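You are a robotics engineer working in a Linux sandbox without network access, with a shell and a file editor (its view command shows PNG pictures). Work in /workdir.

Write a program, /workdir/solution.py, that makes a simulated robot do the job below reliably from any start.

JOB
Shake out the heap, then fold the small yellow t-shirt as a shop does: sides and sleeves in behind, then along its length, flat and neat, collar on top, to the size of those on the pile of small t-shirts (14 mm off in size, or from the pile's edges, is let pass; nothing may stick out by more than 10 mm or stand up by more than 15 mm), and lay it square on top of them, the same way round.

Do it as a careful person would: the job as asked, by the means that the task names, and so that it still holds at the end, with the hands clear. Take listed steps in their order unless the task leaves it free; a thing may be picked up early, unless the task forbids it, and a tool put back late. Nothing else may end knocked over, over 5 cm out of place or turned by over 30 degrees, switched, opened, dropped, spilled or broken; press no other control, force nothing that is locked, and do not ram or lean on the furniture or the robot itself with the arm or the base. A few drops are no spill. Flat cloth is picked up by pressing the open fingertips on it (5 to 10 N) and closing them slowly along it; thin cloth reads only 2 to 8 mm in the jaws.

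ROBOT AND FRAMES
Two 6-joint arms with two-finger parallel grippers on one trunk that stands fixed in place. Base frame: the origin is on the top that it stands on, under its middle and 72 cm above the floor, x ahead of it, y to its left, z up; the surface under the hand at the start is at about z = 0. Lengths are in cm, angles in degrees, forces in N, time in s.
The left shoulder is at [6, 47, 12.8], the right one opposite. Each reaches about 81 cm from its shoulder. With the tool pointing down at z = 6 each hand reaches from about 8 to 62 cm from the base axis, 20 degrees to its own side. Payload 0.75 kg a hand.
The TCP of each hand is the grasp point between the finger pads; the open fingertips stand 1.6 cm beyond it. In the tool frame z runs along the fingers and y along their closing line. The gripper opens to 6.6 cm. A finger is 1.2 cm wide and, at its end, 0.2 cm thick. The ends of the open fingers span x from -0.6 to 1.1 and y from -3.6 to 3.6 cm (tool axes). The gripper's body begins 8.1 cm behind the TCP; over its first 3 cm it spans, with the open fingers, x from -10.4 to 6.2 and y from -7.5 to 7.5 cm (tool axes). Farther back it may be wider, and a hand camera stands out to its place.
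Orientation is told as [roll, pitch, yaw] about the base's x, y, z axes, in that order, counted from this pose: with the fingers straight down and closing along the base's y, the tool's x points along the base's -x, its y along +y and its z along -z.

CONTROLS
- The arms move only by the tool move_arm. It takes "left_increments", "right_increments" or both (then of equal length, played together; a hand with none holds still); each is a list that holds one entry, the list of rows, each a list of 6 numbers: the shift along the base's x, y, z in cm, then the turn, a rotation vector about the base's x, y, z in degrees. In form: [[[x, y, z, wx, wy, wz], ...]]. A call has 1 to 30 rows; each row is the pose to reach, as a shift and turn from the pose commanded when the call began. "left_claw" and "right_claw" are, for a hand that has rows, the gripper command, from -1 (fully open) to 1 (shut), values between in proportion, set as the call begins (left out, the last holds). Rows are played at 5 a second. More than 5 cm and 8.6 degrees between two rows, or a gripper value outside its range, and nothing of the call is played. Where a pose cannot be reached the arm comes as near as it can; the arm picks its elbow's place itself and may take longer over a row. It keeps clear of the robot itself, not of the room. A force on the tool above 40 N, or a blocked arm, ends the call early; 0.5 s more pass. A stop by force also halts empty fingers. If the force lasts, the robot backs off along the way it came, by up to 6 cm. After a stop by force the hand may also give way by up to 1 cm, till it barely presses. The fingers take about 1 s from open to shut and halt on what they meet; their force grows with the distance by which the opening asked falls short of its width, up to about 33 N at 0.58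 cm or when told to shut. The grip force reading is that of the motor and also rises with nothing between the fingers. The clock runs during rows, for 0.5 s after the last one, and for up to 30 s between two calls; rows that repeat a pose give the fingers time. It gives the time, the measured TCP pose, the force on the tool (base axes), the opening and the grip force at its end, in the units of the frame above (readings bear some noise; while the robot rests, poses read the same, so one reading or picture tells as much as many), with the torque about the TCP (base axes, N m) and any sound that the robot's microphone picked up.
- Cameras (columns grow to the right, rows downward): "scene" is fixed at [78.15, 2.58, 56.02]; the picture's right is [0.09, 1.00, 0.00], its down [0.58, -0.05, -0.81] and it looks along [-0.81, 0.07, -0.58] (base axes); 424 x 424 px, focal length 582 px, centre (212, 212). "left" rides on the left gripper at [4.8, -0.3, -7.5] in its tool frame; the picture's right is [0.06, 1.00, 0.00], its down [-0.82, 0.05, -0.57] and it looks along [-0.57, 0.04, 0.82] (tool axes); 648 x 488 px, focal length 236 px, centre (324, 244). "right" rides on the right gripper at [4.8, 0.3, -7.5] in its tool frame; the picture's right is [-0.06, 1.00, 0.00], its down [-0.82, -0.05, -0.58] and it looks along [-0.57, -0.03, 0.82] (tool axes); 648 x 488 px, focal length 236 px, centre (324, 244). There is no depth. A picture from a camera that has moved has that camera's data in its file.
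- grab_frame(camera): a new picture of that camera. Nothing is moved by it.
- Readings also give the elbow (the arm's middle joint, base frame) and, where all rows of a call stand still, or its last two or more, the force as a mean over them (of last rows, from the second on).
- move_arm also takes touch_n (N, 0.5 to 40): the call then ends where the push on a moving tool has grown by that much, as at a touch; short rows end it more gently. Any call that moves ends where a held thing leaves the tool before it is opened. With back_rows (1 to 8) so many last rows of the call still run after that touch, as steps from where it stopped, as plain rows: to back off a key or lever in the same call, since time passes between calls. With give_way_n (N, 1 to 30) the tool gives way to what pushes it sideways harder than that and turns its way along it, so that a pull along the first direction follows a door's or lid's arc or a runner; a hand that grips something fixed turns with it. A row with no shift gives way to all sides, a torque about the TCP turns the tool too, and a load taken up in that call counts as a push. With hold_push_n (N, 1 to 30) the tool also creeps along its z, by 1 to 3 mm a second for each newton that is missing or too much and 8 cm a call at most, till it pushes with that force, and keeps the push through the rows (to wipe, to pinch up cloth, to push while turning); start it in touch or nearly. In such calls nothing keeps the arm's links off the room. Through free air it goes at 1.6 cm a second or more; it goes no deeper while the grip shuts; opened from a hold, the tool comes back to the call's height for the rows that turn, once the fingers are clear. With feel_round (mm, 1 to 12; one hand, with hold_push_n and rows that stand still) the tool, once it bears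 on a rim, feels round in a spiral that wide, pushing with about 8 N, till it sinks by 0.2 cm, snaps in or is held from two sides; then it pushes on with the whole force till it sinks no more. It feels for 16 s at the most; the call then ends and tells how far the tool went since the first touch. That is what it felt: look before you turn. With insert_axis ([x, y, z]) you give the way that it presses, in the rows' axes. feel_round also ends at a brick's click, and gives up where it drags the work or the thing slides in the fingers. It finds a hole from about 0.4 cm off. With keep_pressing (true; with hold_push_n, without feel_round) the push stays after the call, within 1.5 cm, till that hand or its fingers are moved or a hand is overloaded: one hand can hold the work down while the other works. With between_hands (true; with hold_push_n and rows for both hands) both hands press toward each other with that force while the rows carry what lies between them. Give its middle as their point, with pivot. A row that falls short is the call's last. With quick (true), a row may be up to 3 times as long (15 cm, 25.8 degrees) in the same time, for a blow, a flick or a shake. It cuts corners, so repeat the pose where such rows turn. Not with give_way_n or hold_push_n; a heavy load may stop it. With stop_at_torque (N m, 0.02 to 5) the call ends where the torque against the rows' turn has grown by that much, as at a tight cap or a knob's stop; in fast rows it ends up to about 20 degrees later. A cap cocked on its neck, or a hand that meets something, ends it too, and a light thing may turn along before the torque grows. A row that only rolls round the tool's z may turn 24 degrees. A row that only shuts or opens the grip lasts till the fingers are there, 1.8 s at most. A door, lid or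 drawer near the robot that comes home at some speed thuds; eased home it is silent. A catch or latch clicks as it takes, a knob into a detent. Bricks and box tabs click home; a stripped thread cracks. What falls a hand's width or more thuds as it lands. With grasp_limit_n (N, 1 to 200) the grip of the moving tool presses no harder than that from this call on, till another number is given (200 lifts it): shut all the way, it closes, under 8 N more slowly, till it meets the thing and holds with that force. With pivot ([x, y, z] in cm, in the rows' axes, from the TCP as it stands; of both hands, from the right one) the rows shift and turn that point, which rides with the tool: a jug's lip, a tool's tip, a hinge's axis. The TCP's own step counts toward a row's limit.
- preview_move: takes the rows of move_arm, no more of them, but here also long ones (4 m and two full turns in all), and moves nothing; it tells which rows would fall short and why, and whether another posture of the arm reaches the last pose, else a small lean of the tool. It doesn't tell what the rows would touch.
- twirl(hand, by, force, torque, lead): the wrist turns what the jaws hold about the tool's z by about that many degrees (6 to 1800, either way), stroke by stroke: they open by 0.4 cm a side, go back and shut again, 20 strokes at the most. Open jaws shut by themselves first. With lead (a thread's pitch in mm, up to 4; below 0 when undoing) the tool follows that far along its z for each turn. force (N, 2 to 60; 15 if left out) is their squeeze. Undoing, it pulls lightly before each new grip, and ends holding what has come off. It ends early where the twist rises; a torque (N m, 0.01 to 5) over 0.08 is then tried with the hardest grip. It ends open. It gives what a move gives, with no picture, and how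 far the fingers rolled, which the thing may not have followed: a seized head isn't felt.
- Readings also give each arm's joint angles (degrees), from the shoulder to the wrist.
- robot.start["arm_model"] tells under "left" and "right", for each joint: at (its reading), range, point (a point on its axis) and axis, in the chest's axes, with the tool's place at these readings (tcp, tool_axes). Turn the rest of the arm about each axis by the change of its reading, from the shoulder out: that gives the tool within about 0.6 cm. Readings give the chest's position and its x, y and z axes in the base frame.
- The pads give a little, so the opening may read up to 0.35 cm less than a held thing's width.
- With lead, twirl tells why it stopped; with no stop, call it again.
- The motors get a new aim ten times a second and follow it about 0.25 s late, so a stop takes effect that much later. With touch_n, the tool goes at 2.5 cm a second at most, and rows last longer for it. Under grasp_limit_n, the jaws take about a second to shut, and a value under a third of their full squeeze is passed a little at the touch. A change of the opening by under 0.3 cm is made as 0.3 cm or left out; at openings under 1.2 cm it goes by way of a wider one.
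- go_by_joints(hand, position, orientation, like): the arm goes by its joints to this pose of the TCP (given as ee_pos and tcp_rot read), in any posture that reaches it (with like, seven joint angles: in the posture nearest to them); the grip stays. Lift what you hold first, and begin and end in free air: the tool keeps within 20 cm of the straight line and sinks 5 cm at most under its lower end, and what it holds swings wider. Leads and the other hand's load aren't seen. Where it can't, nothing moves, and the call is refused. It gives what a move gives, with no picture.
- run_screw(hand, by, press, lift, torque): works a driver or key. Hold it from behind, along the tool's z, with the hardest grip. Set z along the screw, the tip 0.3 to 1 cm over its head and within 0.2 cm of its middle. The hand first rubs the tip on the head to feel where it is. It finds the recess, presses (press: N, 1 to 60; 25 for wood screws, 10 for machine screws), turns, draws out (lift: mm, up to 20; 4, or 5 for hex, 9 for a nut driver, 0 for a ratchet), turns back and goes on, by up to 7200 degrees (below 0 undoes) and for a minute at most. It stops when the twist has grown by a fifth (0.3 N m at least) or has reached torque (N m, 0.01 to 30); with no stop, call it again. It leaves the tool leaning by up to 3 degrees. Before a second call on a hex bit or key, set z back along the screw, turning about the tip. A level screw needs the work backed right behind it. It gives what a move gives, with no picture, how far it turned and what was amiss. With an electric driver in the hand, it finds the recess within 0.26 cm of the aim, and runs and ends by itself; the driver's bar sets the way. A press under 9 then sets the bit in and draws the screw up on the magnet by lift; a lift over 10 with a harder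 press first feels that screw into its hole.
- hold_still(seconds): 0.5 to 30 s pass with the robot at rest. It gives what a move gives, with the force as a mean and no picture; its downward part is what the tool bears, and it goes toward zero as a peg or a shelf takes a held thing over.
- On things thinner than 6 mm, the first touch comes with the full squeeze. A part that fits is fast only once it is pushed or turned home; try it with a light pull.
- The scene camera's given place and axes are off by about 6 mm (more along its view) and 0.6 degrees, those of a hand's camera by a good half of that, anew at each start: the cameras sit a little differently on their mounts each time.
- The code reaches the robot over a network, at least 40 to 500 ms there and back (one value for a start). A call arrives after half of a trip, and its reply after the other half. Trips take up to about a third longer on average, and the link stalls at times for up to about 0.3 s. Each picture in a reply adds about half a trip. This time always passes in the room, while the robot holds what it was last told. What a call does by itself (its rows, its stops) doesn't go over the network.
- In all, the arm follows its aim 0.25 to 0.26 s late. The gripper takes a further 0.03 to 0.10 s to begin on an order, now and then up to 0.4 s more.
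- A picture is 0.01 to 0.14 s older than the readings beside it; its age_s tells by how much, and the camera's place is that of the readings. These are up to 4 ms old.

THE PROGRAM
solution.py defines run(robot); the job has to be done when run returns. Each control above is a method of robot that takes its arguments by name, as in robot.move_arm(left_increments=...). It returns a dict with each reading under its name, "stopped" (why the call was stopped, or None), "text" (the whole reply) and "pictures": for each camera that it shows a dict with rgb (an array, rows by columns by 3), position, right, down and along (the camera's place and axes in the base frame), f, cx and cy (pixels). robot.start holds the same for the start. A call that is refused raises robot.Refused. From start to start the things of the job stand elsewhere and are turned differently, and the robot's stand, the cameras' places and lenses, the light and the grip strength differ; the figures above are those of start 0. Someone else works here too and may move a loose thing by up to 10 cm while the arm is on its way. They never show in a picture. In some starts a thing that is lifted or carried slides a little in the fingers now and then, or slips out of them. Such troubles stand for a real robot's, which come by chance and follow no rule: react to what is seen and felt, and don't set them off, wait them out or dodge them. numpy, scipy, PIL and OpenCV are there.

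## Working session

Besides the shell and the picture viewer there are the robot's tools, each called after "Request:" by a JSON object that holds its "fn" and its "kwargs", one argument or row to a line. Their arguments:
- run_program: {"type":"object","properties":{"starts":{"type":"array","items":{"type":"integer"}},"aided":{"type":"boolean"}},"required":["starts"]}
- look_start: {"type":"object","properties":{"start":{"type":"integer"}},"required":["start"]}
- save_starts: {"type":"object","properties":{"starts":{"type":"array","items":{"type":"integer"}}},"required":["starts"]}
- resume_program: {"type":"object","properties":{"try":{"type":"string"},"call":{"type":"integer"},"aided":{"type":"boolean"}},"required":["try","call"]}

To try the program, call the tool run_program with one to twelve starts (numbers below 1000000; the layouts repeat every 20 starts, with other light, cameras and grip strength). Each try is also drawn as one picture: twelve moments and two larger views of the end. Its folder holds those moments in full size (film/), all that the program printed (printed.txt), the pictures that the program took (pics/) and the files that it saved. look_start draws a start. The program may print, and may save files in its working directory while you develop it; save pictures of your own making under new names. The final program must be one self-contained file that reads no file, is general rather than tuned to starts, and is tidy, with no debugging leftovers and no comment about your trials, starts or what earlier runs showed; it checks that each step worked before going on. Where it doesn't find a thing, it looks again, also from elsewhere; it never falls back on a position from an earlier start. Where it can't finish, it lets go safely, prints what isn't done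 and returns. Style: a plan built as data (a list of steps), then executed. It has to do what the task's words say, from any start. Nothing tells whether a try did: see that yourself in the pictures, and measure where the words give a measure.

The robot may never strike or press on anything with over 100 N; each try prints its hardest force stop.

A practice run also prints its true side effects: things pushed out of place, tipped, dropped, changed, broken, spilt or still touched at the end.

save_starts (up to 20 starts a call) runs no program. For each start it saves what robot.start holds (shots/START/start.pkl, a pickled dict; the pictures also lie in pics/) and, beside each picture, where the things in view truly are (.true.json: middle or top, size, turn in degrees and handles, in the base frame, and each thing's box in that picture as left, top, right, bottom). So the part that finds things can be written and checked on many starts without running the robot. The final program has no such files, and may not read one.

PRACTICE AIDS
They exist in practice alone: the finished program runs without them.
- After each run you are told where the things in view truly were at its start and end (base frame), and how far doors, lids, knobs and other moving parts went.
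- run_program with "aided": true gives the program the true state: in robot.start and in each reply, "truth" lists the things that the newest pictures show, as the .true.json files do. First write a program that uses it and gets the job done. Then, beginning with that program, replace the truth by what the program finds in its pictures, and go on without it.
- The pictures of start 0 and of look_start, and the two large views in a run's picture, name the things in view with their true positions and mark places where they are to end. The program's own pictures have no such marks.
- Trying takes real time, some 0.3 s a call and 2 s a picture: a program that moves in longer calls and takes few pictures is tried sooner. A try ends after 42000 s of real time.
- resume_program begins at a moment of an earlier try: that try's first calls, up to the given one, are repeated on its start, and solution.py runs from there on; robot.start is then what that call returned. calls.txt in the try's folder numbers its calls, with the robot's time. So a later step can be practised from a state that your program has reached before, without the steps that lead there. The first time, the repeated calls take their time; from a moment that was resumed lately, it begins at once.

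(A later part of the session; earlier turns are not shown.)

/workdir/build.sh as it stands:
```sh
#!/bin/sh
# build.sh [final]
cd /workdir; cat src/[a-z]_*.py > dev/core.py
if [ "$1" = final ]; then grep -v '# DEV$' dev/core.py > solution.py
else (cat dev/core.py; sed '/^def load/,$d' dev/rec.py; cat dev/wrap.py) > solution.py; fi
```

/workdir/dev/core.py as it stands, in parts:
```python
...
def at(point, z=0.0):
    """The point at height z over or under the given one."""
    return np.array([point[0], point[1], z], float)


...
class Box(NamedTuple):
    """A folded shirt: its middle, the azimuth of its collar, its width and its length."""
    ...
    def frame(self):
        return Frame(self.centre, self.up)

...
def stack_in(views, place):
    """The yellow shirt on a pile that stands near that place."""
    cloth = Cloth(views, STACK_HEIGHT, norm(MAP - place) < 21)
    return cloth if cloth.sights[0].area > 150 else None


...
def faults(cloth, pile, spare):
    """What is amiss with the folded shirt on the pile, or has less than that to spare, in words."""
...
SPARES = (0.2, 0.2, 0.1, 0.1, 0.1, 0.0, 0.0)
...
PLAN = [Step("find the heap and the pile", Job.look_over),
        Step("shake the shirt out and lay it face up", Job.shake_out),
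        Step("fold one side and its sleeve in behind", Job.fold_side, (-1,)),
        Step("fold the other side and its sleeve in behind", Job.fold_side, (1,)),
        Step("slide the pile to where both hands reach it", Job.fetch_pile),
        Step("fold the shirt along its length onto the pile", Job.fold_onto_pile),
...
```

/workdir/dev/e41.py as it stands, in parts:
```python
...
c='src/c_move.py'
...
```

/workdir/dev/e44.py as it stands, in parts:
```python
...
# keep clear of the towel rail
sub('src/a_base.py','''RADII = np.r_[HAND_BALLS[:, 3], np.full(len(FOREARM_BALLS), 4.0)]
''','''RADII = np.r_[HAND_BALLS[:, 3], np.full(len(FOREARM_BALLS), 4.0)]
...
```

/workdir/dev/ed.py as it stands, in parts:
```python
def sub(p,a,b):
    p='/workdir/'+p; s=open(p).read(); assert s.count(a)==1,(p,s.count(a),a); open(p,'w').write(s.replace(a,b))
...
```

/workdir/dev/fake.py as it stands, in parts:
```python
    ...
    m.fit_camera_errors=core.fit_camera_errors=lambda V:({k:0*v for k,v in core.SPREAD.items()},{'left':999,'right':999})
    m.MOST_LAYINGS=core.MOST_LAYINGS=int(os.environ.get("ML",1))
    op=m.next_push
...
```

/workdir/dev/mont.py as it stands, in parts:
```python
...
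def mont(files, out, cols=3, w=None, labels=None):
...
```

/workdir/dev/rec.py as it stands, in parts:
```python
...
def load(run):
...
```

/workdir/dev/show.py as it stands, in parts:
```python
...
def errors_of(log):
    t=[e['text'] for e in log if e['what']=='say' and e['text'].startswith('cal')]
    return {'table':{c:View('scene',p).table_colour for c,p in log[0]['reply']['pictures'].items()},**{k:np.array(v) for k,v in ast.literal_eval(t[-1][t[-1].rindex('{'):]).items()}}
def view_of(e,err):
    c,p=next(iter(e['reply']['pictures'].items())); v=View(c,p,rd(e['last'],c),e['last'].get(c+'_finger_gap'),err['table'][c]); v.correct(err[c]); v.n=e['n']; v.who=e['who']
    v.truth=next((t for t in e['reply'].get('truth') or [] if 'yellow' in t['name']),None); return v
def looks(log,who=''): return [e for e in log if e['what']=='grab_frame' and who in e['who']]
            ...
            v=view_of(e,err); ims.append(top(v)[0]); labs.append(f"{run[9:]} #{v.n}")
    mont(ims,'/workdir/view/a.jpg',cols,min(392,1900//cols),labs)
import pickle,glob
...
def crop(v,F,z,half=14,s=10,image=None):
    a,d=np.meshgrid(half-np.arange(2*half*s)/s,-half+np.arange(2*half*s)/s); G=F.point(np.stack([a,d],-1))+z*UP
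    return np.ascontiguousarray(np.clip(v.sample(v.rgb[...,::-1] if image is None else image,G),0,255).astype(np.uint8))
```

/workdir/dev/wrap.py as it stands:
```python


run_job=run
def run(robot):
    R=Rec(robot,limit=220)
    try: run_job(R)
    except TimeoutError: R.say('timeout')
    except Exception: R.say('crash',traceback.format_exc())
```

```bash
cd /workdir; ./build.sh final; cp solution.py /tmp/final.py; ./build.sh; python3 - <<'E'
import ast,re,collections
s=open('/tmp/final.py').read(); t=ast.parse(s)
names=collections.Counter(re.findall(r'[A-Za-z_][A-Za-z_0-9]*',s))
defs=set()
for n in ast.walk(t):
    if isinstance(n,(ast.FunctionDef,ast.ClassDef)): defs.add(n.name)
    if isinstance(n,ast.Name) and isinstance(n.ctx,ast.Store): defs.add(n.id)
    if isinstance(n,ast.Attribute) and isinstance(n.ctx,ast.Store): defs.add(n.attr)
    if isinstance(n,ast.alias): defs.add(n.asname or n.name)
    if isinstance(n,ast.arg): defs.add(n.arg)
print([d for d in defs if names[d]<2])
print(len(s.splitlines()), max(map(len,s.splitlines())), sum(len(l)>120 for l in s.splitlines()))
# per-function unused locals
for f in ast.walk(t):
    if isinstance(f,ast.FunctionDef):
        st={n.id for n in ast.walk(f) if isinstance(n,ast.Name) and isinstance(n.ctx,ast.Store)}|{a.arg for a in f.args.args}
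        ld={n.id for n in ast.walk(f) if isinstance(n,ast.Name) and isinstance(n.ctx,ast.Load)}
        if st-ld-{'_','self'}: print(f.name,st-ld-{'_','self'})
E
grep -n '#' /tmp/final.py | cut -c1-170; head -5 /tmp/final.py
```

```text
[]
1668 128 23
13:# ---------------------------------------------------------------- geometry
122:# Balls (x, y, z, radius) round the fingers, their rail, the camera, the motor and the wrist, from the fingertips.
127:TOWEL_RAIL = np.array([[56.5, 25.7, 35], [62, 27.7, 35]])  # The end of the rail that reaches over the table.
160:# ---------------------------------------------------------------- cameras
166:# How far each camera's data may be off: six joint offsets, then the mount's shift and turn.
171:# Corners round one finger, from its tip.
229:        glaring = smooth[..., 1] > 240  # Overexposed cloth looks paler than it is.
359:# ---------------------------------------------------------------- arms
361:SAG = 1.1  # A hand that has borne on something hangs lower by this much once it is free.
362:FRICTION = np.array([0.7, 0.4])  # Degrees by which the shoulder and the elbow stay behind their command.
461:# ---------------------------------------------------------------- the shirt as seen from above
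463:# The shirt's pattern: how far each place is from the middle line, and how far down from the collar.
663:# ---------------------------------------------------------------- the flowers and the pile
667:MOST_OFF, MOST_OUT, MOST_UP = 1.4, 1.0, 1.5  # What the job lets pass.
769:# ---------------------------------------------------------------- taking hold of cloth
771:# From here the two hands' cameras see the whole work area, and each is out of the other's way.
773:MIDDLE = np.array([30.0, 6.0, 0.0])  # Of the part of the table that both hands reach.
787:    keeps_lean: bool = False  # Pinched cloth turns with the fingers, so a hand that rights itself spreads it.
924:    # A straight piece of outline tells nothing about a shift along it.
970:        for gaps in None, dict.fromkeys(poses, 0):  # The fingers have to bear on the cloth before they begin to shut.
1022:# ---------------------------------------------------------------- sliding the pile
1025:PUSH_HEIGHT, PUSH_RIDE = 1.05, 0.35  # A hand that pushes toward its own shoulder rides higher by PUSH_RIDE.
1026:PUSH_TWIST = 4.5  # Degrees by which the wrist yields to a push across the arm.
1027:FOOT_ROOM, SHOULDER_ROOM = 14.3, 10.5  # How far the pile and a pushing hand stay from the axis of the arm's stand.
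1028:# The arcs to choose from: quarter turns from the collar's direction to the hand's, length, turn, and slant to the hand.
1134:# ---------------------------------------------------------------- the routes of the hands
1138:    end: np.ndarray  # Where the hands let go.
1142:    brush: tuple = (0.0, 1.4)  # How much farther the opened fingers go, and at which height.
1155:# How far from the middle line the right (-1) and the left (1) side are creased, at the collar and at the hem.
1156:# The creases run together, so that the lower half stays hidden behind the upper one.
1160:BULGE = 0.15  # The side that is folded last bulges, which shifts the middle of the shirt to the left.
1161:TUCK, LAYING_LEAN = 22, 25  # The fingertips turn toward each other by TUCK, which keeps the hanging halves narrow.
1280:# ---------------------------------------------------------------- the job
1282:# Places (x, y, z, yaw, lean) of the left and the right hand from which the cameras' errors are found.
1285:# Slants and bearings for close looks at the pile: from over its middle, and from over each of its corners.
1287:# How low the folded shirt is patted and how deep its sides are nudged in, and once more if that is not enough.
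1289:# How far within what the job lets pass the shirt has to lie, from one folding to the next, or else it is folded anew.
1324:    # ------------------------------------------------------------ shaking out
1455:    # ------------------------------------------------------------ folding
1548:    # ------------------------------------------------------------ the pile
import contextlib
import itertools
from typing import NamedTuple

import cv2
```

```bash
cd /workdir/dev; cat > e52.py <<'E'
from ed import *
sub('src/a_base.py','import contextlib\n','''"""Shakes out the small yellow t-shirt, folds it as a shop does and lays it on the pile.

Both hands shake the shirt until it lies flat and face up, tuck its sides in behind, and lift the strip by its middle
so that it doubles up on the pile. For that the pile is slid to where both hands reach it, and back afterwards.
The steps are listed in PLAN, at the end. Lengths are in cm and angles in degrees, in the base frame.
"""
import contextlib
''')
sub('dev/fake.py','m.MOST_LAYINGS=core.MOST_LAYINGS=int(os.environ.get("ML",1))','m.SPARES=core.SPARES=core.SPARES[:int(os.environ.get("ML",1))]')
E
python3 e52.py; time ML=2 ./dry.sh 242 246 247 251; mkdir -p src026; cp ../src/*.py src026/
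```

```text
== 242 facing None [30.  6.  0.] 90;facing None [30. 12.  0.] 90;did hem;facing True [30.  6.  0.] 90;did hem;folded -1;folded 1;push right [ 29.9 -17.7] 20 arc [1.0, 23.75, 5.0, -8.0];pinched [0.4, 0.4] {'left': (np.float64(-77.4357584620758), 30), ;folded length -0.0 34.7 14.1;setback pat the s the folded shirt is 24 mm off in size and is 26;did draw;push right [ 33.1 -32.3] 5 arc [3.0, 15.0, -15.0, 0.0];did (ends) 36;did hem;folded -1;folded 1;push right [ 29.9 -17.6] 20 arc [1.0, 15.0, 15.0, 0.0];pinched [0.4, 0.4] {'left': (np.float64(-78.02141181335773), 30),;folded length -0.0 34.7 14.1;push right [ 33.8 -41.1] 15 arc [3.0, 23.75, -5.0, -8.0];
== 246 facing None [30.  6.  0.] 90;facing None [36. 12.  0.] 90;did hem;facing True [30.  6.  0.] 90;did hem;folded -1;folded 1;push right [ 24.6 -20.3] 21 arc [1.0, 12.5, -10.0, 0.0];push right [ 30.4 -18.1] 21 arc [0.0, 6.25, 0.0, 0.0];pinched [0.4, 0.4] {'left': (np.float64(-77.57201642853799), 30),;folded length 0.0 34.7 14.1;setback pat the s the folded shirt is 25 mm off in size and is 27;did draw;push right [ 33.1 -31.6] 1 arc [3.0, 13.75, -20.0, 0.0];did (ends) 36;did hem;folded -1;folded 1;push right [ 30.7 -16.8] 16 arc [1.0, 15.0, 15.0, 0.0];pinched [0.4, 0.4] {'left': (np.float64(-77.91940614568004), 20),;folded length 0.1 34.6 14.1;push right [ 35.4 -28.4] 27 arc [3.0, 12.5, 10.0, 0.0];
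== 247 facing None [24.  6.  0.] 110;facing None [30.  6.  0.] 110;did hem;facing False [24.  6.  0.] 110;did swap;did hem;folded -1;folded 1;push right [ 22.6 -19. ] -2 arc [1.0, 22.5, -20.0, 0.0];push right [ 30.  -17.9] 18 arc [0.0, 7.5, 20.0, 0.0];pinched [0.4, 0.4] {'left': (np.float64(-77.89565956522064), 20),;folded length 0.0 34.7 14.1;setback pat the s the folded shirt is 21 mm off in size and is 28;did draw;push right [ 33.  -31.3] 8 arc [3.0, 13.75, -10.0, 0.0];did (ends) 36;did hem;folded -1;folded 1;push right [ 29.9 -18. ] 18 arc [1.0, 13.75, 10.0, 0.0];pinched [0.4, 0.4] {'left': (np.float64(-78.07553024559526), 20),;folded length -0.0 34.7 14.2;
== 251 facing None [30.  6.  0.] 90;facing None [30.  0.  0.] 90;did hem;facing False [30.  6.  0.] 90;did swap;did hem;folded -1;folded 1;push right [ 34.6 -15.9] 24 arc [1.0, 15.0, 30.0, 0.0];pinched [0.4, 0.4] {'left': (np.float64(-77.7053894559747), 30), ;folded length -0.0 34.7 14.0;setback pat the s the folded shirt is 25 mm off in size and is 26;did draw;push right [ 34.2 -31.7] -26 arc [3.0, 16.25, -50.0, 0.0];did (ends) 36;did (ends) 36;did (ends) 36;did (ends) 36;did (ends) 36;did (ends) 36;did (ends) 36;did (ends) 36;
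Could not pat the shirt flat and neat: the folded shirt is 24 mm off in size and is 26 mm off the pile's edge
Not done: the folded shirt is 23 mm off in size and is 26 mm off the pile's edge
242 t 511 off [2.5 0.1 2. ]
Could not pat the shirt flat and neat: the folded shirt is 25 mm off in size and is 27 mm off the pile's edge
Not done: the folded shirt is 21 mm off in size and is 26 mm off the pile's edge
246 t 538 off [2.  1.3 2. ]
Could not pat the shirt flat and neat: the folded shirt is 21 mm off in size and is 28 mm off the pile's edge
Not done: the folded shirt is 21 mm off in size and is 28 mm off the pile's edge
247 t 557 off [2.7 0.8 2. ]
Could not pat the shirt flat and neat: the folded shirt is 25 mm off in size and is 26 mm off the pile's edge
Could not shake the shirt out and lay it face up: the shirt will not lie flat
Not done: shake the shirt out and lay it face up; fold one side and its sleeve in behind; fold the other side and its sleeve in behind; slide the pile to where both hands reach it; fold the shirt alon
251 t 1413 off [ 5.5 35.1 -2.7]
real	2m10.377s
user	3m31.153s
sys	0m1.307s
```

```bash
cd /workdir; ./build.sh; python3 -c "import ast;ast.parse(open('solution.py').read())"; grep -c truth solution.py
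```

```text
4
```

Request:
{"fn": "run_program", "kwargs": {
  "starts": [241,242,245,246,247,251,252,253,256,257,258,259],
  "aided": false
}}

```text
start 241: the program ran to its end; ended at 622 s after 379 calls; force stops 0; side effects: none; picture: runs/026_start241/film.png
truly, at the start (base frame, cm): small yellow t-shirt middle [35.6, 7.6, 2.1], its own corners (two of the hem, then the upper outer ends) [[36.0, 17.5, 0.2], [32.7, 13.5, 2.2], [23.3, 8.7, 0.3], [43.9, 2.1, 0.1]], the middle of its top edge [26.8, 5.0, 0.8], 26% lying open; top towel arm middle [71.7, 31.3, 35.0], turned to 12.0 degrees (shut 0.0, open 122.0); glass cloth middle [74.2, 21.5, 16.1], its own corners [[80.5, 31.3, 5.9], [66.7, 13.7, 5.7], [67.9, 12.6, 6.0], [82.0, 29.5, 6.0]], 13% lying open; lowest towel arm middle [76.5, 24.4, 26.0], turned to 42.0 degrees (shut 0.0, open 122.0); folded white t-shirt middle [27.6, -42.1, 3.0], turned -107.0 degrees
truly, at the end (base frame, cm): small yellow t-shirt middle [27.8, -41.4, 5.3], its own corners (two of the hem, then the upper outer ends) [[34.5, -39.0, 4.6], [32.2, -47.0, 5.4], [32.6, -43.2, 4.8], [30.8, -38.5, 5.1]], the middle of its top edge [36.9, -43.9, 4.2], 30% lying open; folded white t-shirt middle [29.0, -41.6, 3.0], turned -99.0 degrees
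truly, parts that move: top towel arm turns from 0 (shut) to 122 (open) degrees: 12 at the start, 12 to 12 on the way, 12 at the end; lowest towel arm turns from 0 (shut) to 122 (open) degrees: 42 at the start, 42 to 42 on the way, 42 at the end; second towel arm turns from 0 (shut) to 122 (open) degrees: 77 at the start, 77 to 77 on the way, 77 at the end
Could not shake the shirt out and lay it face up: stopped in row 1 (right hand): the held thing left the tool; the commanded pose is now the measured one
Could not pat the shirt flat and neat: the folded shirt is 16 mm off the pile's edge
The shirt lies folded on the pile.

start 242: the program ran to its end; ended at 273 s after 142 calls; force stops 0; side effects: none; picture: runs/026_start242/film.png
truly, at the start (base frame, cm): small yellow t-shirt middle [35.2, 7.4, 2.1], its own corners (two of the hem, then the upper outer ends) [[25.3, 8.2, 0.2], [29.2, 4.8, 2.2], [33.6, -4.8, 0.3], [41.0, 15.5, 0.1]], the middle of its top edge [37.5, -1.5, 0.8], 26% lying open; folded white t-shirt middle [33.8, -41.1, 3.0], turned -75.0 degrees; folded pink t-shirt middle [34.1, -41.3, 1.0], turned -77.0 degrees
truly, at the end (base frame, cm): small yellow t-shirt middle [35.2, -40.8, 5.3], its own corners (two of the hem, then the upper outer ends) [[38.4, -37.1, 5.4], [42.3, -42.3, 4.5], [37.4, -38.8, 4.5], [38.7, -39.6, 5.2]], the middle of its top edge [44.6, -40.5, 4.3], 29% lying open; folded white t-shirt middle [36.0, -40.3, 3.0], turned -81.0 degrees
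truly, parts that move: lowest towel arm turns from 0 (shut) to 122 (open) degrees: 42 at the start, 42 to 42 on the way, 42 at the end; second towel arm turns from 0 (shut) to 122 (open) degrees: 77 at the start, 77 to 77 on the way, 77 at the end; top towel arm turns from 0 (shut) to 122 (open) degrees: 12 at the start, 12 to 12 on the way, 12 at the end
The shirt lies folded on the pile.

start 245: the program ran to its end; ended at 1286 s after 859 calls; force stops 0; side effects: none; picture: runs/026_start245/film.png
truly, at the start (base frame, cm): small yellow t-shirt middle [35.2, 7.4, 2.1], its own corners (two of the hem, then the upper outer ends) [[25.3, 8.2, 0.2], [29.2, 4.8, 2.2], [33.6, -4.8, 0.3], [41.0, 15.5, 0.1]], the middle of its top edge [37.4, -1.5, 0.8], 26% lying open; folded white t-shirt middle [28.9, -29.0, 3.0], turned -58.0 degrees; folded pink t-shirt middle [29.3, -29.1, 1.0], turned -59.0 degrees
truly, at the end (base frame, cm): small yellow t-shirt middle [27.0, -28.3, 5.2], its own corners (two of the hem, then the upper outer ends) [[31.3, -23.5, 4.8], [34.7, -29.8, 4.3], [31.0, -27.1, 4.5], [28.9, -24.6, 5.3]], the middle of its top edge [35.6, -24.9, 4.3], 30% lying open; folded white t-shirt middle [28.3, -27.9, 3.0], turned -71.0 degrees; folded pink t-shirt middle [28.2, -27.9, 1.0], turned -72.0 degrees
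truly, parts that move: top towel arm turns from 0 (shut) to 122 (open) degrees: 12 at the start, 12 to 12 on the way, 12 at the end; lowest towel arm turns from 0 (shut) to 122 (open) degrees: 42 at the start, 42 to 42 on the way, 42 at the end; second towel arm turns from 0 (shut) to 122 (open) degrees: 77 at the start, 77 to 77 on the way, 77 at the end
Could not pat the shirt flat and neat: the folded shirt is 18 mm off in size
Could not shake the shirt out and lay it face up: stopped in row 1 (left hand): the held thing left the tool; the commanded pose is now the measured one
Could not shake the shirt out and lay it face up: stopped in row 1 (right hand): the held thing left the tool; the commanded pose is now the measured one
Could not fold the other side and its sleeve in behind: the shirt does not lie flat with its sides in
Could not shake the shirt out and lay it face up: the cloth is not in the fingers
Could not fold the other side and its sleeve in behind: the shirt does not lie flat with its sides in
Could not pat the shirt flat and neat: the folded shirt is 24 mm off in size and is 13 mm off the pile's edge and sticks out by 11 mm
The shirt lies folded on the pile.

start 246: the program ran to its end; ended at 344 s after 186 calls; force stops 0; side effects: none; picture: runs/026_start246/film.png
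truly, at the start (base frame, cm): small yellow t-shirt middle [35.8, 7.2, 2.1], its own corners (two of the hem, then the upper outer ends) [[45.7, 6.8, 0.2], [41.7, 10.0, 2.2], [36.9, 19.5, 0.3], [30.3, -1.1, 0.1]], the middle of its top edge [33.2, 16.0, 0.8], 26% lying open; folded white t-shirt middle [30.0, -31.6, 3.0], turned -59.0 degrees; folded pink t-shirt middle [30.4, -31.6, 1.0], turned -60.0 degrees; glass cloth middle [74.2, 21.5, 16.1], its own corners [[80.5, 31.3, 5.9], [66.7, 13.7, 5.7], [67.9, 12.6, 6.0], [82.0, 29.5, 6.0]], 13% lying open
truly, at the end (base frame, cm): small yellow t-shirt middle [28.8, -31.7, 5.3], its own corners (two of the hem, then the upper outer ends) [[34.9, -25.6, 4.5], [34.4, -31.7, 4.7], [32.1, -28.6, 4.9], [31.7, -30.1, 5.7]], the middle of its top edge [36.8, -27.1, 4.3], 29% lying open; folded white t-shirt middle [29.5, -31.6, 3.0], turned -66.0 degrees; folded pink t-shirt middle [29.4, -31.6, 1.0], turned -67.0 degrees
truly, parts that move: second towel arm turns from 0 (shut) to 122 (open) degrees: 77 at the start, 77 to 77 on the way, 77 at the end; lowest towel arm turns from 0 (shut) to 122 (open) degrees: 42 at the start, 42 to 42 on the way, 42 at the end; top towel arm turns from 0 (shut) to 122 (open) degrees: 12 at the start, 12 to 12 on the way, 12 at the end
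The shirt lies folded on the pile.

start 247: the program ran to its end; ended at 826 s after 513 calls; force stops 0; side effects: none; picture: runs/026_start247/film.png
truly, at the start (base frame, cm): small yellow t-shirt middle [35.6, 7.0, 2.1], its own corners (two of the hem, then the upper outer ends) [[40.2, -1.8, 0.2], [41.0, 3.4, 2.2], [46.7, 12.2, 0.3], [25.6, 7.5, 0.1]], the middle of its top edge [41.8, 13.7, 0.8], 27% lying open; folded white t-shirt middle [25.7, -41.2, 3.0], turned -72.0 degrees; folded pink t-shirt middle [26.1, -41.4, 1.0], turned -74.0 degrees
truly, at the end (base frame, cm): small yellow t-shirt middle [28.1, -40.8, 5.3], its own corners (two of the hem, then the upper outer ends) [[33.1, -36.5, 5.2], [34.8, -41.7, 4.5], [29.6, -38.1, 4.6], [31.8, -37.8, 4.8]], the middle of its top edge [37.6, -40.6, 4.3], 29% lying open; folded white t-shirt middle [28.5, -41.2, 3.0], turned -81.0 degrees; top towel arm middle [71.7, 31.3, 35.0], turned to 12.0 degrees (shut 0.0, open 122.0)
truly, parts that move: lowest towel arm turns from 0 (shut) to 122 (open) degrees: 42 at the start, 42 to 42 on the way, 42 at the end; top towel arm turns from 0 (shut) to 122 (open) degrees: 12 at the start, 12 to 12 on the way, 12 at the end
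Could not pat the shirt flat and neat: the folded shirt is 15 mm off in size and is 14 mm off the pile's edge and sticks out by 9 mm
Could not pat the shirt flat and neat: the folded shirt is 15 mm off in size and sticks out by 10 mm
Could not shake the shirt out and lay it face up: the cloth is not in the fingers
Not done: the folded shirt is 15 mm off in size

start 251: the program ran to its end; ended at 246 s after 140 calls; force stops 0; side effects: none; picture: runs/026_start251/film.png
truly, at the start (base frame, cm): small yellow t-shirt middle [35.3, 7.4, 2.1], its own corners (two of the hem, then the upper outer ends) [[25.7, 10.1, 0.2], [28.9, 6.0, 2.2], [31.3, -4.2, 0.3], [42.5, 14.3, 0.1]], the middle of its top edge [35.8, -1.7, 0.8], 27% lying open; folded white t-shirt middle [36.9, -30.6, 3.0], turned -96.0 degrees; folded pink t-shirt middle [37.1, -30.9, 1.0], turned -97.0 degrees; top towel arm middle [71.7, 31.3, 35.0], turned to 12.0 degrees (shut 0.0, open 122.0)
truly, at the end (base frame, cm): small yellow t-shirt middle [36.5, -29.9, 5.3], its own corners (two of the hem, then the upper outer ends) [[42.7, -27.5, 4.8], [42.7, -31.7, 4.6], [39.2, -29.0, 4.5], [40.2, -28.4, 5.0]], the middle of its top edge [45.5, -30.6, 4.4], 28% lying open; folded white t-shirt middle [37.1, -30.0, 3.0], turned -92.0 degrees; folded pink t-shirt middle [37.5, -29.8, 1.0], turned -95.0 degrees
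truly, parts that move: top towel arm turns from 0 (shut) to 122 (open) degrees: 12 at the start, 12 to 12 on the way, 12 at the end; lowest towel arm turns from 0 (shut) to 122 (open) degrees: 42 at the start, 42 to 42 on the way, 42 at the end
The shirt lies folded on the pile.

start 252: the program ran to its end; ended at 905 s after 559 calls; force stops 0; side effects: none; picture: runs/026_start252/film.png
truly, at the start (base frame, cm): small yellow t-shirt middle [35.7, 7.5, 2.1], its own corners (two of the hem, then the upper outer ends) [[40.8, 16.0, 0.2], [36.0, 14.0, 2.2], [25.5, 14.3, 0.3], [40.5, -1.2, 0.1]], the middle of its top edge [26.7, 9.4, 0.8], 27% lying open; folded white t-shirt middle [29.1, -32.9, 3.0], turned -71.0 degrees; folded pink t-shirt middle [29.5, -33.1, 1.0], turned -72.0 degrees; glass cloth middle [74.2, 21.5, 16.1], its own corners [[80.5, 31.3, 5.9], [66.7, 13.7, 5.7], [67.9, 12.6, 6.0], [82.0, 29.5, 6.0]], 13% lying open; lowest towel arm middle [76.5, 24.4, 26.0], turned to 42.0 degrees (shut 0.0, open 122.0)
truly, at the end (base frame, cm): small yellow t-shirt middle [27.6, -33.6, 5.3], its own corners (two of the hem, then the upper outer ends) [[34.0, -29.3, 4.5], [33.0, -32.3, 4.9], [30.5, -31.0, 4.9], [31.2, -32.0, 5.9]], the middle of its top edge [36.5, -31.8, 4.3], 29% lying open; folded white t-shirt middle [28.4, -33.3, 3.0], turned -77.0 degrees; folded pink t-shirt middle [28.4, -33.3, 1.0], turned -78.0 degrees
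truly, parts that move: lowest towel arm turns from 0 (shut) to 122 (open) degrees: 42 at the start, 42 to 42 on the way, 42 at the end; top towel arm turns from 0 (shut) to 122 (open) degrees: 12 at the start, 12 to 12 on the way, 12 at the end; second towel arm turns from 0 (shut) to 122 (open) degrees: 77 at the start, 77 to 77 on the way, 77 at the end
Could not pat the shirt flat and neat: the folded shirt sticks out by 10 mm
Could not pat the shirt flat and neat: the folded shirt is 22 mm off in size and is 14 mm off the pile's edge
Could not shake the shirt out and lay it face up: stopped in row 2 (right hand): the held thing left the tool; the commanded pose is now the measured one
The shirt lies folded on the pile.

start 253: the program ran to its end; ended at 274 s after 153 calls; force stops 0; side effects: none; picture: runs/026_start253/film.png
truly, at the start (base frame, cm): small yellow t-shirt middle [35.5, 7.0, 2.1], its own corners (two of the hem, then the upper outer ends) [[38.2, -2.5, 0.2], [40.1, 2.3, 2.2], [47.5, 9.8, 0.3], [25.9, 9.6, 0.1]], the middle of its top edge [43.0, 12.2, 0.8], 27% lying open; folded white t-shirt middle [36.2, -42.6, 3.0], turned -97.0 degrees; folded pink t-shirt middle [36.5, -42.9, 1.0], turned -98.0 degrees; glass cloth middle [74.2, 21.5, 16.1], its own corners [[80.5, 31.3, 5.9], [66.7, 13.7, 5.7], [67.9, 12.6, 6.0], [82.0, 29.5, 6.0]], 13% lying open; lowest towel arm middle [76.5, 24.4, 26.0], turned to 42.0 degrees (shut 0.0, open 122.0)
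truly, at the end (base frame, cm): small yellow t-shirt middle [38.3, -42.0, 5.3], its own corners (two of the hem, then the upper outer ends) [[43.0, -35.0, 4.9], [45.3, -44.6, 4.5], [42.9, -42.4, 5.4], [41.6, -39.1, 4.8]], the middle of its top edge [47.4, -43.1, 4.9], 30% lying open; top towel arm middle [71.7, 31.3, 35.0], turned to 12.0 degrees (shut 0.0, open 122.0)
truly, parts that move: lowest towel arm turns from 0 (shut) to 122 (open) degrees: 42 at the start, 42 to 42 on the way, 42 at the end; top towel arm turns from 0 (shut) to 122 (open) degrees: 12 at the start, 12 to 12 on the way, 12 at the end; second towel arm turns from 0 (shut) to 122 (open) degrees: 77 at the start, 77 to 77 on the way, 77 at the end
The shirt lies folded on the pile.

start 256: the program ran to its end; ended at 337 s after 160 calls; force stops 0; side effects: none; picture: runs/026_start256/film.png
truly, at the start (base frame, cm): small yellow t-shirt middle [35.6, 7.0, 2.1], its own corners (two of the hem, then the upper outer ends) [[40.6, -1.6, 0.2], [41.2, 3.6, 2.2], [46.5, 12.7, 0.3], [25.6, 7.1, 0.1]], the middle of its top edge [41.6, 13.9, 0.8], 27% lying open; folded white t-shirt middle [33.6, -31.3, 3.0], turned -121.0 degrees; folded pink t-shirt middle [33.7, -31.7, 1.0], turned -123.0 degrees; glass cloth middle [74.2, 21.5, 16.1], its own corners [[80.5, 31.3, 5.9], [66.7, 13.7, 5.7], [67.9, 12.6, 6.0], [82.0, 29.5, 6.0]], 13% lying open; lowest towel arm middle [76.5, 24.4, 26.0], turned to 42.0 degrees (shut 0.0, open 122.0)
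truly, at the end (base frame, cm): small yellow t-shirt middle [34.2, -31.2, 5.3], its own corners (two of the hem, then the upper outer ends) [[43.0, -30.2, 4.2], [37.9, -36.1, 4.6], [37.7, -31.5, 5.1], [38.5, -32.4, 5.3]], the middle of its top edge [42.3, -35.1, 4.3], 29% lying open; folded white t-shirt middle [35.1, -31.8, 3.0], turned -116.0 degrees; folded pink t-shirt middle [35.6, -31.9, 1.0], turned -119.0 degrees
truly, parts that move: lowest towel arm turns from 0 (shut) to 122 (open) degrees: 42 at the start, 42 to 42 on the way, 42 at the end
The shirt lies folded on the pile.

start 257: the program ran to its end; ended at 251 s after 147 calls; force stops 0; side effects: none; picture: runs/026_start257/film.png
truly, at the start (base frame, cm): small yellow t-shirt middle [35.3, 7.5, 2.1], its own corners (two of the hem, then the upper outer ends) [[27.9, 14.2, 0.2], [29.0, 9.1, 2.2], [26.7, -1.2, 0.3], [44.8, 10.5, 0.1]], the middle of its top edge [31.8, -0.9, 0.8], 27% lying open; folded white t-shirt middle [35.3, -25.9, 3.0], turned -122.0 degrees; folded pink t-shirt middle [35.4, -26.3, 1.0], turned -123.0 degrees
truly, at the end (base frame, cm): small yellow t-shirt middle [37.0, -26.4, 5.3], its own corners (two of the hem, then the upper outer ends) [[43.6, -25.9, 4.6], [42.6, -31.2, 4.5], [39.8, -27.1, 4.7], [41.2, -25.8, 5.3]], the middle of its top edge [45.8, -29.1, 4.4], 29% lying open; folded white t-shirt middle [37.5, -26.6, 3.0], turned -105.0 degrees; folded pink t-shirt middle [37.8, -26.6, 1.0], turned -106.0 degrees
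truly, parts that move: lowest towel arm turns from 0 (shut) to 122 (open) degrees: 42 at the start, 42 to 42 on the way, 42 at the end; top towel arm turns from 0 (shut) to 122 (open) degrees: 12 at the start, 12 to 12 on the way, 12 at the end
The shirt lies folded on the pile.

start 258: the program ran to its end; ended at 214 s after 140 calls; force stops 0; side effects: none; picture: runs/026_start258/film.png
truly, at the start (base frame, cm): small yellow t-shirt middle [35.2, 7.4, 2.1], its own corners (two of the hem, then the upper outer ends) [[25.3, 7.5, 0.2], [29.4, 4.3, 2.2], [34.5, -4.9, 0.3], [40.4, 15.9, 0.1]], the middle of its top edge [38.1, -1.3, 0.8], 27% lying open; folded white t-shirt middle [34.7, -31.8, 3.0], turned -89.0 degrees; glass cloth middle [74.2, 21.5, 16.1], its own corners [[80.5, 31.3, 5.9], [66.7, 13.7, 5.7], [67.9, 12.6, 6.0], [82.0, 29.5, 6.0]], 13% lying open; lowest towel arm middle [76.5, 24.4, 26.0], turned to 42.0 degrees (shut 0.0, open 122.0); folded pink t-shirt middle [35.1, -32.0, 1.0], turned -90.0 degrees
truly, at the end (base frame, cm): small yellow t-shirt middle [34.8, -31.0, 5.3], its own corners (two of the hem, then the upper outer ends) [[43.0, -26.6, 5.2], [40.7, -33.5, 5.8], [37.3, -31.7, 5.0], [38.6, -28.8, 5.4]], the middle of its top edge [43.3, -32.3, 4.3], 29% lying open; folded white t-shirt middle [35.4, -31.2, 3.0], turned -96.0 degrees; folded pink t-shirt middle [35.8, -31.3, 1.0], turned -98.0 degrees
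truly, parts that move: lowest towel arm turns from 0 (shut) to 122 (open) degrees: 42 at the start, 42 to 42 on the way, 42 at the end; second towel arm turns from 0 (shut) to 122 (open) degrees: 77 at the start, 77 to 77 on the way, 77 at the end
The shirt lies folded on the pile.

start 259: the program ran to its end; ended at 367 s after 183 calls; force stops 0; side effects: none; picture: runs/026_start259/film.png
truly, at the start (base frame, cm): small yellow t-shirt middle [35.6, 7.6, 2.1], its own corners (two of the hem, then the upper outer ends) [[36.9, 17.4, 0.2], [33.3, 13.7, 2.2], [23.5, 9.8, 0.3], [43.4, 1.4, 0.1]], the middle of its top edge [26.6, 5.8, 0.8], 26% lying open; folded white t-shirt middle [29.1, -35.2, 3.0], turned -74.0 degrees; folded pink t-shirt middle [29.5, -35.4, 1.0], turned -75.0 degrees; top towel arm middle [71.7, 31.3, 35.0], turned to 12.0 degrees (shut 0.0, open 122.0)
truly, at the end (base frame, cm): small yellow t-shirt middle [27.9, -33.5, 5.4], its own corners (two of the hem, then the upper outer ends) [[34.3, -30.0, 5.4], [32.7, -36.0, 4.2], [32.0, -37.1, 4.3], [31.4, -30.4, 5.1]], the middle of its top edge [36.9, -32.8, 4.2], 28% lying open; folded white t-shirt middle [28.2, -33.9, 3.0], turned -82.0 degrees; folded pink t-shirt middle [28.1, -33.9, 1.0], turned -83.0 degrees
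truly, parts that move: top towel arm turns from 0 (shut) to 122 (open) degrees: 12 at the start, 12 to 12 on the way, 12 at the end; lowest towel arm turns from 0 (shut) to 122 (open) degrees: 42 at the start, 42 to 42 on the way, 42 at the end
Could not shake the shirt out and lay it face up: the cloth is not in the fingers
The shirt lies folded on the pile.
```

```bash
cd /workdir; for d in runs/026_start*; do echo "-- $d $(grep '^#' $d/trace.txt | tail -1 | sed 's/.*real=//')s"; grep '>>' $d/trace.txt | grep 'box\|folded length' | cut -c1-200 | sed 's/^.*>>//' ; done | cut -c1-150; cat dev/mk.py
```

```text
-- runs/026_start241 3039s
 folded length 0.3 34.6 15.4
 box [[1.5, 0.0, -0.0, 0.4], [0.3, -0.3, -0.3, -0.3]] [1.5 1.5 1.1 1.3] [6.1 7.3] 1 top None ['is 15 mm off in size', "is 15 mm off the pile's edge", 
 box [[1.6, -0.4, 0.2, 0.6], [0.6, -0.5, -0.2, -0.3]] [1.2 1.6 0.8 1.2] [6.  7.2] 2 top None ["is 16 mm off the pile's edge"]
 folded length 0.0 34.6 14.9
 box [[0.1, 0.7, 0.6, 0.5], [-0.2, 0.3, 0.3, -0.4]] [1.1 0.7 0.4 1. ] [6.3 7. ] 1 top None []
 box [[0.1, 0.8, 0.5, 0.5], [-0.3, 0.3, 0.3, -0.4]] [1.  0.8 0.5 1. ] [6.3 7. ] 0 top None []
-- runs/026_start242 1442s
 folded length 0.0 34.6 14.8
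 box [[-0.4, 0.0, 0.5, 0.6], [-0.9, -0.2, 0.3, -0.3]] [1.2 0.9 0.5 1. ] [6.4 7. ] 2 top None []
 box [[-0.5, 0.1, 0.5, 0.7], [-1.0, -0.1, 0.2, -0.1]] [1.2 1.  0.4 1. ] [6.4 7. ] 1 top None []
-- runs/026_start245 5775s
 folded length -0.1 34.7 15.6
 box [[0.0, 0.9, 1.0, 0.6], [-0.6, 0.5, 0.8, -0.4]] [1.6 1.  0.6 1.4] [6.2 7.4] 2 top None ['is 16 mm off in size', 'stands up by 14 mm']
 box [[-0.1, 0.9, 1.2, 0.6], [-0.7, 0.4, 0.9, -0.4]] [1.8 1.2 0.6 1.2] [6.1 7.2] 1 top None ['is 18 mm off in size']
 folded length 0.1 34.7 15.2
 box [[1.1, 1.3, 0.5, 0.7], [0.6, 0.3, 0.1, -0.2]] [2.4 1.3 0.8 1.2] [6.3 7.2] -4 top None ['is 24 mm off in size', "is 13 mm off the pile's edge"]
 box [[1.1, 1.3, 0.7, 0.7], [0.4, 0.2, 0.2, -0.1]] [2.4 1.3 1.1 0.9] [6.2 6.9] -4 top None ['is 24 mm off in size', "is 13 mm off the pile's edge", 's
 folded length 0.1 34.6 14.7
 box [[0.1, 0.3, 0.6, 0.2], [-0.2, -0.1, 0.4, -0.6]] [0.7 0.6 0.4 1. ] [6.3 7. ] 0 top None []
 box [[0.1, 0.1, 0.7, 0.3], [-0.1, -0.3, 0.5, -0.6]] [0.9 0.7 0.3 1. ] [6.3 7. ] -1 top None []
-- runs/026_start246 1651s
 folded length 0.1 34.8 15.1
 box [[0.1, 0.1, 0.1, 0.8], [-0.4, -0.7, -0.1, -0.2]] [1.1 0.8 0.3 1.4] [6.4 7.4] 4 top None ['stands up by 14 mm']
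 box [[0.2, -0.0, 0.2, 0.7], [-0.3, -0.8, 0.0, -0.2]] [1.  0.8 0.3 1.3] [6.4 7.3] 4 top None []
 box [[0.4, -0.1, 0.3, 0.5], [-0.3, -0.8, 0.2, -0.4]] [1.1 0.8 0.3 1.4] [6.5 7.4] 4 top None []
-- runs/026_start247 3471s
 folded length 0.2 34.8 14.8
 box [[1.4, 0.0, 0.1, 1.0], [0.3, -0.3, -0.2, 0.5]] [1.4 1.4 1.1 1.3] [5.8 7.1] 0 top None ['is 14 mm off in size', "is 14 mm off the pile's edge", 's
 box [[1.4, -0.1, 0.3, 1.1], [0.4, -0.4, 0.0, 0.4]] [1.5 1.4 0.9 1.3] [5.7 6.9] 0 top None ['is 15 mm off in size', "is 14 mm off the pile's edge", 's
 folded length 0.1 34.7 15.3
 box [[1.1, 0.4, 0.2, 0.7], [0.6, -0.4, -0.2, 0.2]] [1.5 1.1 0.9 0.9] [6.2 6.9] 3 top None ['is 15 mm off in size', 'sticks out by 9 mm']
 box [[1.2, 0.3, 0.2, 0.8], [0.7, -0.5, -0.2, 0.3]] [1.5 1.2 1.  0.9] [6.  6.9] 2 top None ['is 15 mm off in size', 'sticks out by 10 mm']
 folded length 0.2 34.5 14.9
 box [[-0.3, 0.1, 0.2, 0.8], [-0.6, -0.3, -0.1, 0.1]] [1.  0.8 0.4 1. ] [6. 7.] 1 top None []
 box [[-0.3, 0.1, 0.3, 1.2], [-0.7, -0.3, -0.0, 0.3]] [1.5 1.2 0.4 1. ] [6.1 7. ] -1 top None ['is 15 mm off in size']
-- runs/026_start251 1510s
 folded length 0.1 34.5 15.1
 box [[0.9, -0.2, 0.3, 0.6], [-0.2, -0.6, 0.1, -0.2]] [0.9 0.9 0.6 1.1] [6.4 7.1] 4 top None []
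 box [[0.6, -0.1, 0.4, 0.6], [-0.3, -0.7, 0.1, -0.3]] [1.  0.7 0.5 1.2] [6.4 7.2] 5 top None []
-- runs/026_start252 3924s
 folded length 0.1 34.8 14.8
 box [[0.4, 0.6, 0.1, 0.8], [-0.9, -0.2, -0.2, 0.0]] [1.1 0.9 1.2 1.1] [6.4 7.1] 1 top None ['sticks out by 12 mm']
 box [[0.5, 0.4, 0.1, 0.9], [-0.7, -0.2, -0.1, 0.1]] [1.1 0.9 1.  0.9] [6.2 6.9] 1 top None ['sticks out by 10 mm']
 folded length 0.1 34.7 15.2
 box [[0.1, 1.1, 0.6, 1.2], [-0.8, 0.8, 0.1, 0.2]] [1.8 1.2 0.5 1.3] [6.2 7.3] 3 top None ['is 18 mm off in size']
 box [[0.1, 1.0, 0.9, 1.4], [-0.7, 0.7, 0.4, 0.4]] [2.2 1.4 0.6 1. ] [6.  6.9] 3 top None ['is 22 mm off in size', "is 14 mm off the pile's edge"]
 folded length 0.1 34.7 15.1
 box [[-0.4, 0.6, 0.5, 0.6], [-1.0, 0.1, 0.2, -0.4]] [1.1 1.  0.6 1.1] [6.1 7.1] 0 top None []
 box [[-0.6, 0.7, 0.6, 0.4], [-1.1, 0.1, 0.3, -0.4]] [1.  1.1 0.6 1.1] [6.2 7.1] -1 top None []
-- runs/026_start253 1598s
 folded length 0.1 34.7 15.4
 box [[0.4, 0.0, 0.2, 0.6], [-0.3, -0.3, -0.1, -0.1]] [0.8 0.6 0.5 1.2] [6.2 7.2] 2 top None []
 box [[0.3, 0.1, 0.3, 0.6], [-0.5, -0.3, -0.0, -0.1]] [0.9 0.6 0.5 1.2] [6.2 7.2] 3 top None []
-- runs/026_start256 1707s
 folded length 0.1 34.6 15.6
 box [[0.0, 0.4, 0.2, 0.1], [-0.4, 0.2, -0.1, -0.7]] [0.9 0.7 0.4 1.1] [6.1 7.1] 0 top None []
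 box [[0.2, 0.2, 0.3, 0.3], [-0.4, -0.1, -0.0, -0.6]] [0.7 0.6 0.5 1.2] [6.1 7.2] 1 top None []
-- runs/026_start257 1423s
 folded length 0.1 34.7 15.2
 box [[-0.0, -0.3, 0.2, 0.9], [-0.5, -0.6, -0.2, 0.1]] [1.1 0.9 0.4 1.1] [6.1 7.1] 2 top None []
 box [[0.0, -0.2, 0.2, 0.9], [-0.6, -0.7, -0.1, 0.1]] [1.2 0.9 0.4 1.1] [6.2 7.1] 3 top None []
-- runs/026_start258 1288s
 folded length 0.3 34.9 15.4
 box [[0.6, 0.0, 0.1, 0.8], [-0.2, -0.3, -0.1, -0.5]] [0.8 0.8 0.6 1.1] [6.4 7.1] 2 top None []
 box [[0.5, -0.1, 0.1, 0.7], [-0.2, -0.3, -0.1, -0.6]] [0.9 0.7 0.6 1. ] [6.4 7. ] 3 top None []
-- runs/026_start259 1776s
 folded length -0.1 34.6 14.7
 box [[0.4, -0.6, -0.2, 0.9], [-0.3, -0.9, -0.5, 0.2]] [1.2 0.9 0.4 1.4] [6.3 7.4] 3 top None ['stands up by 14 mm']
 box [[0.5, -0.5, -0.2, 1.0], [-0.3, -0.8, -0.5, 0.3]] [1.  1.  0.4 1.3] [6.3 7.3] 3 top None []
 box [[0.5, -0.5, -0.3, 0.8], [-0.3, -0.8, -0.6, 0.2]] [1.1 0.8 0.5 1.2] [6.2 7.2] 2 top None []
"""collects surveys (with truth) of the given runs into small pickles: dev/set/RUN.pk = [(n, who, [look entries], err, what was done before)]"""
from show import *
import pickle,glob,os
os.makedirs('/workdir/dev/set',exist_ok=True)
for pat in sys.argv[1:]:
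  for run in sorted(glob.glob(f'/workdir/runs/{pat}*')):
    run=run.split('/')[-1]
    try: log=load(run); err=errors_of(log)
    except Exception as x: print(run,x); continue
    G=[]; T={}; said=''; pile0=None; moves=[]; held=False; prev=None
    for e in log:
        for t in (e.get('reply') or {}).get('truth') or []:
            if t['name'] in T and 'centre' in t and 'push' not in e.get('who','') and ('white' in t['name'] or 'yellow' in t['name'] and not held):
                d=norm(np.subtract(t['centre'],T[t['name']]['centre']))
                if d>1: moves.append((e['n'],e['who'][-25:],t['name'][:12],round(d,1)))
            T[t['name']]=t
        if 'hold_push_n' in e.get('args',{}): held=True
        if e['what']=='say' and e['text'].split()[0] in('did','setback','folded'): said=e['text']
        if e['what']=='grab_frame':
            e['things']=dict(T)
            if G and G[-1][1]==e['who'] and ('survey' not in e['who'] or G[-1][2][-1]['n']==e['n']-1): G[-1][2].append(e)
            else: G.append((e['n'],e['who'],[e],err,said))
    pickle.dump(G,open(f'/workdir/dev/set/{run}.pk','wb')); print(run,len(G),moves)
```

View /workdir/runs/026_start247/film.png

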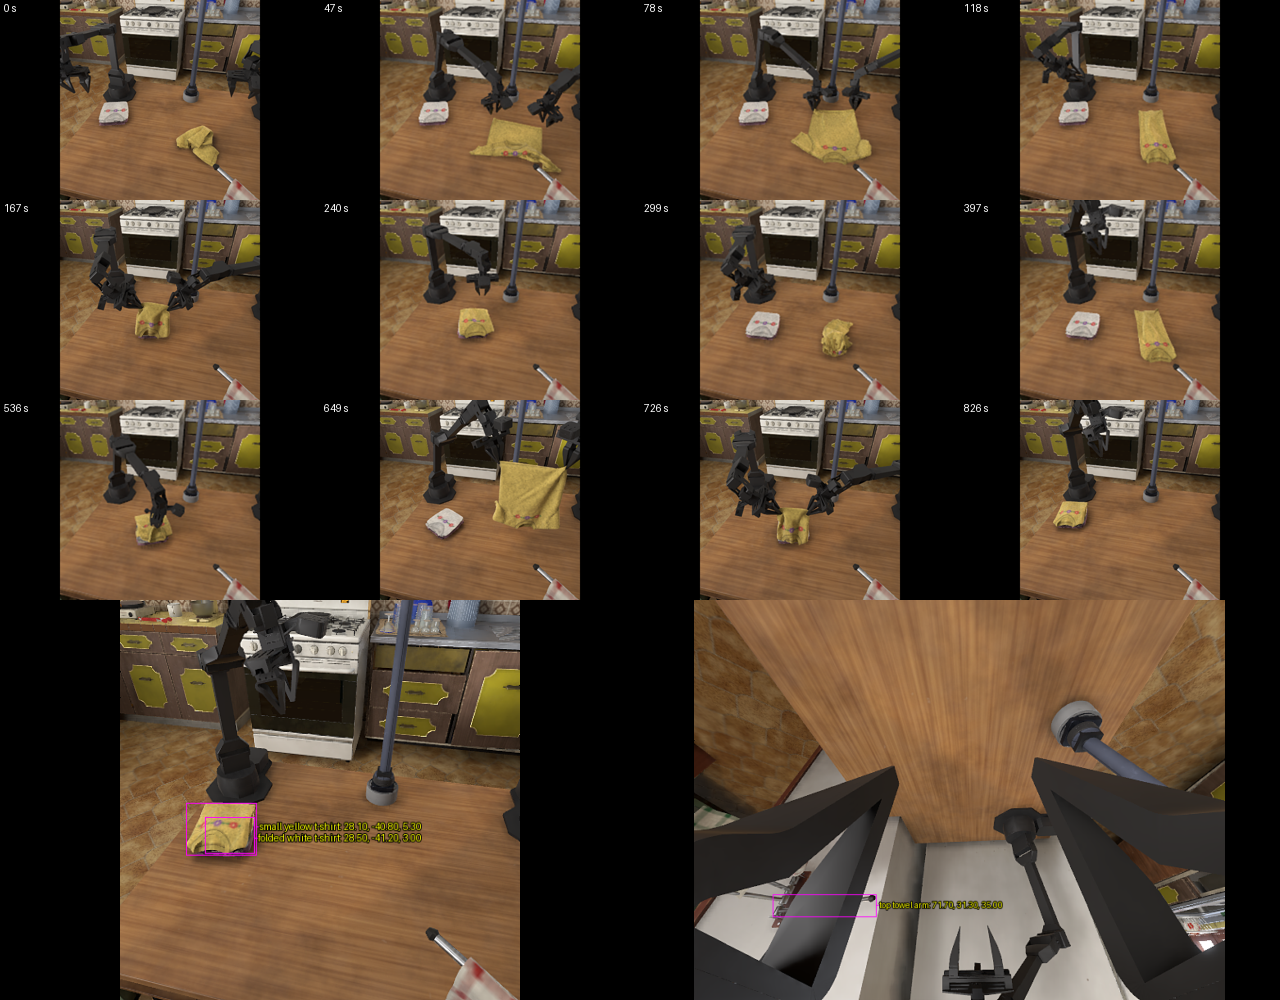

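```bash
cd /workdir/dev; cat > t82.py <<'E'
"""top view of the end state in the program's last five pictures; pile outline from the true end pose where given"""
from show import *
import glob
TRUE={241:(29.0,-41.6,-99),242:(36.0,-40.3,-81),245:(28.3,-27.9,-71),246:(29.5,-31.6,-66),247:(28.5,-41.2,-81),251:(37.1,-30,-92),252:(28.4,-33.3,-77),256:(35.1,-31.8,-116),257:(37.5,-26.6,-105),258:(35.4,-31.2,-96),259:(28.2,-33.9,-82)}
ims=[];labs=[]
for run in sorted(glob.glob('/workdir/runs/026_*')):
    run=run.split('/')[-1]; n=int(run.split('start')[1]); log=load(run); err=errors_of(log); E=looks(log,'report')[-5:]
    V=[view_of(e,err) for e in E]
    said=[e['text'] for e in log if e['what']=='say' and e['text'].startswith('pile')][-1]
    x,y,up=map(float,said.replace('[',' ').replace(']',' ').split()[1:4])
    x,y,yaw=TRUE.get(n,(x,y,up-90)); P=Box(at((x,y)),yaw+90,16.3,17.8)
    C=stack_in(V,P.centre); f=faults(C,P,0); print(n,said[:30],(x,y,yaw+90),faults.note,f)
    s=16; im=crop(V[0],P.frame,5.7,12.5,s); c=lambda a,d:(int((12.5-a)*s),int((12.5+d)*s))
    cv2.rectangle(im,c(8.15,-8.9),c(-8.15,8.9),(255,0,0),1); cv2.rectangle(im,c(9.55,-10.3),c(-9.55,10.3),(0,0,255),1); cv2.rectangle(im,c(6.75,-7.5),c(-6.75,7.5),(0,0,255),1)
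    ims.append(im); labs.append(str(n)+('' if n in TRUE else ' (own pile)'))
mont(ims,'/workdir/view/a.jpg',4,400,labs)
E
OMP_NUM_THREADS=1 python3 t82.py
```

```text
241 pile [ 29.1 -41.1] -6 [] (29.0, -41.6, -9) ([[0.6, 0.3, 0.7, 0.6], [0.2, -0.2, 0.3, -0.4]], array([1.3, 0.7, 0.5, 1. ]), array([6.3, 7. ]), 3) []
242 pile [ 35.5 -40.4] 10 [] (36.0, -40.3, 9) ([[-0.5, 0.1, 1.0, 0.3], [-1.1, -0.0, 0.6, -0.6]], array([1.4, 1.1, 0.4, 1. ]), array([6.4, 7. ]), 3) []
245 pile [ 28.5 -28.2] 21 [] (28.3, -27.9, 19) ([[-0.0, 0.4, 0.6, 0.5], [-0.4, 0.1, 0.4, -0.6]], array([1.1, 0.6, 0.3, 1. ]), array([6.3, 7. ]), 1) []
246 pile [ 30.1 -31.2] 25 [] (29.5, -31.6, 24) ([[0.5, -0.2, -0.3, 1.1], [-0.2, -0.9, -0.5, 0.2]], array([1.1, 1.1, 0.4, 1.4]), array([6.5, 7.4]), 5) []
247 pile [ 28.2 -40.4] 9 [] (28.5, -41.2, 9) ([[0.5, -0.7, 0.4, 1.1], [0.2, -1.2, 0.1, 0.1]], array([1.5, 1.2, 0.4, 1. ]), array([6.1, 7. ]), -1) ['is 15 mm off in size']
251 pile [ 37.3 -30.1] -3 [] (37.1, -30, -2) ([[0.4, -0.3, 0.1, 0.9], [-0.3, -0.6, -0.1, -0.0]], array([1. , 0.9, 0.5, 1.2]), array([6.4, 7.2]), 4) []
252 pile [ 27.9 -33.1] 13 [] (28.4, -33.3, 13) ([[-0.2, 0.4, 1.1, -0.1], [-0.7, -0.2, 0.8, -0.9]], array([1. , 1.1, 0.6, 1.1]), array([6.2, 7.1]), -1) []
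253 pile [ 38.6 -41.6] 0 [] (38.6, -41.6, 0.0) ([[0.2, 0.1, 0.3, 0.6], [-0.6, -0.3, 0.0, -0.1]], array([0.9, 0.6, 0.4, 1.2]), array([6.2, 7.2]), 4) []
256 pile [ 35.6 -31.8] -26 [] (35.1, -31.8, -26) ([[0.3, -0.0, -0.1, 0.7], [-0.2, -0.3, -0.4, -0.2]], array([0.6, 0.7, 0.5, 1.2]), array([6.1, 7.2]), 1) []
257 pile [ 37.7 -26.4] -15 [] (37.5, -26.6, -15) ([[0.3, -0.5, 0.1, 1.1], [-0.3, -0.9, -0.3, 0.3]], array([1.2, 1.1, 0.4, 1.1]), array([6.2, 7.1]), 3) []
258 pile [ 35.  -31.7] -7 [] (35.4, -31.2, -6) ([[-0.0, 0.5, 0.6, 0.4], [-0.7, 0.2, 0.3, -0.9]], array([0.9, 0.9, 0.6, 1.1]), array([6.4, 7.1]), 2) []
259 pile [ 28.1 -33.6] 8 [] (28.2, -33.9, 8) ([[0.8, -0.8, -0.2, 0.7], [0.0, -1.1, -0.6, 0.2]], array([1.1, 1.1, 0.6, 1.2]), array([6.2, 7.2]), 2) []
```

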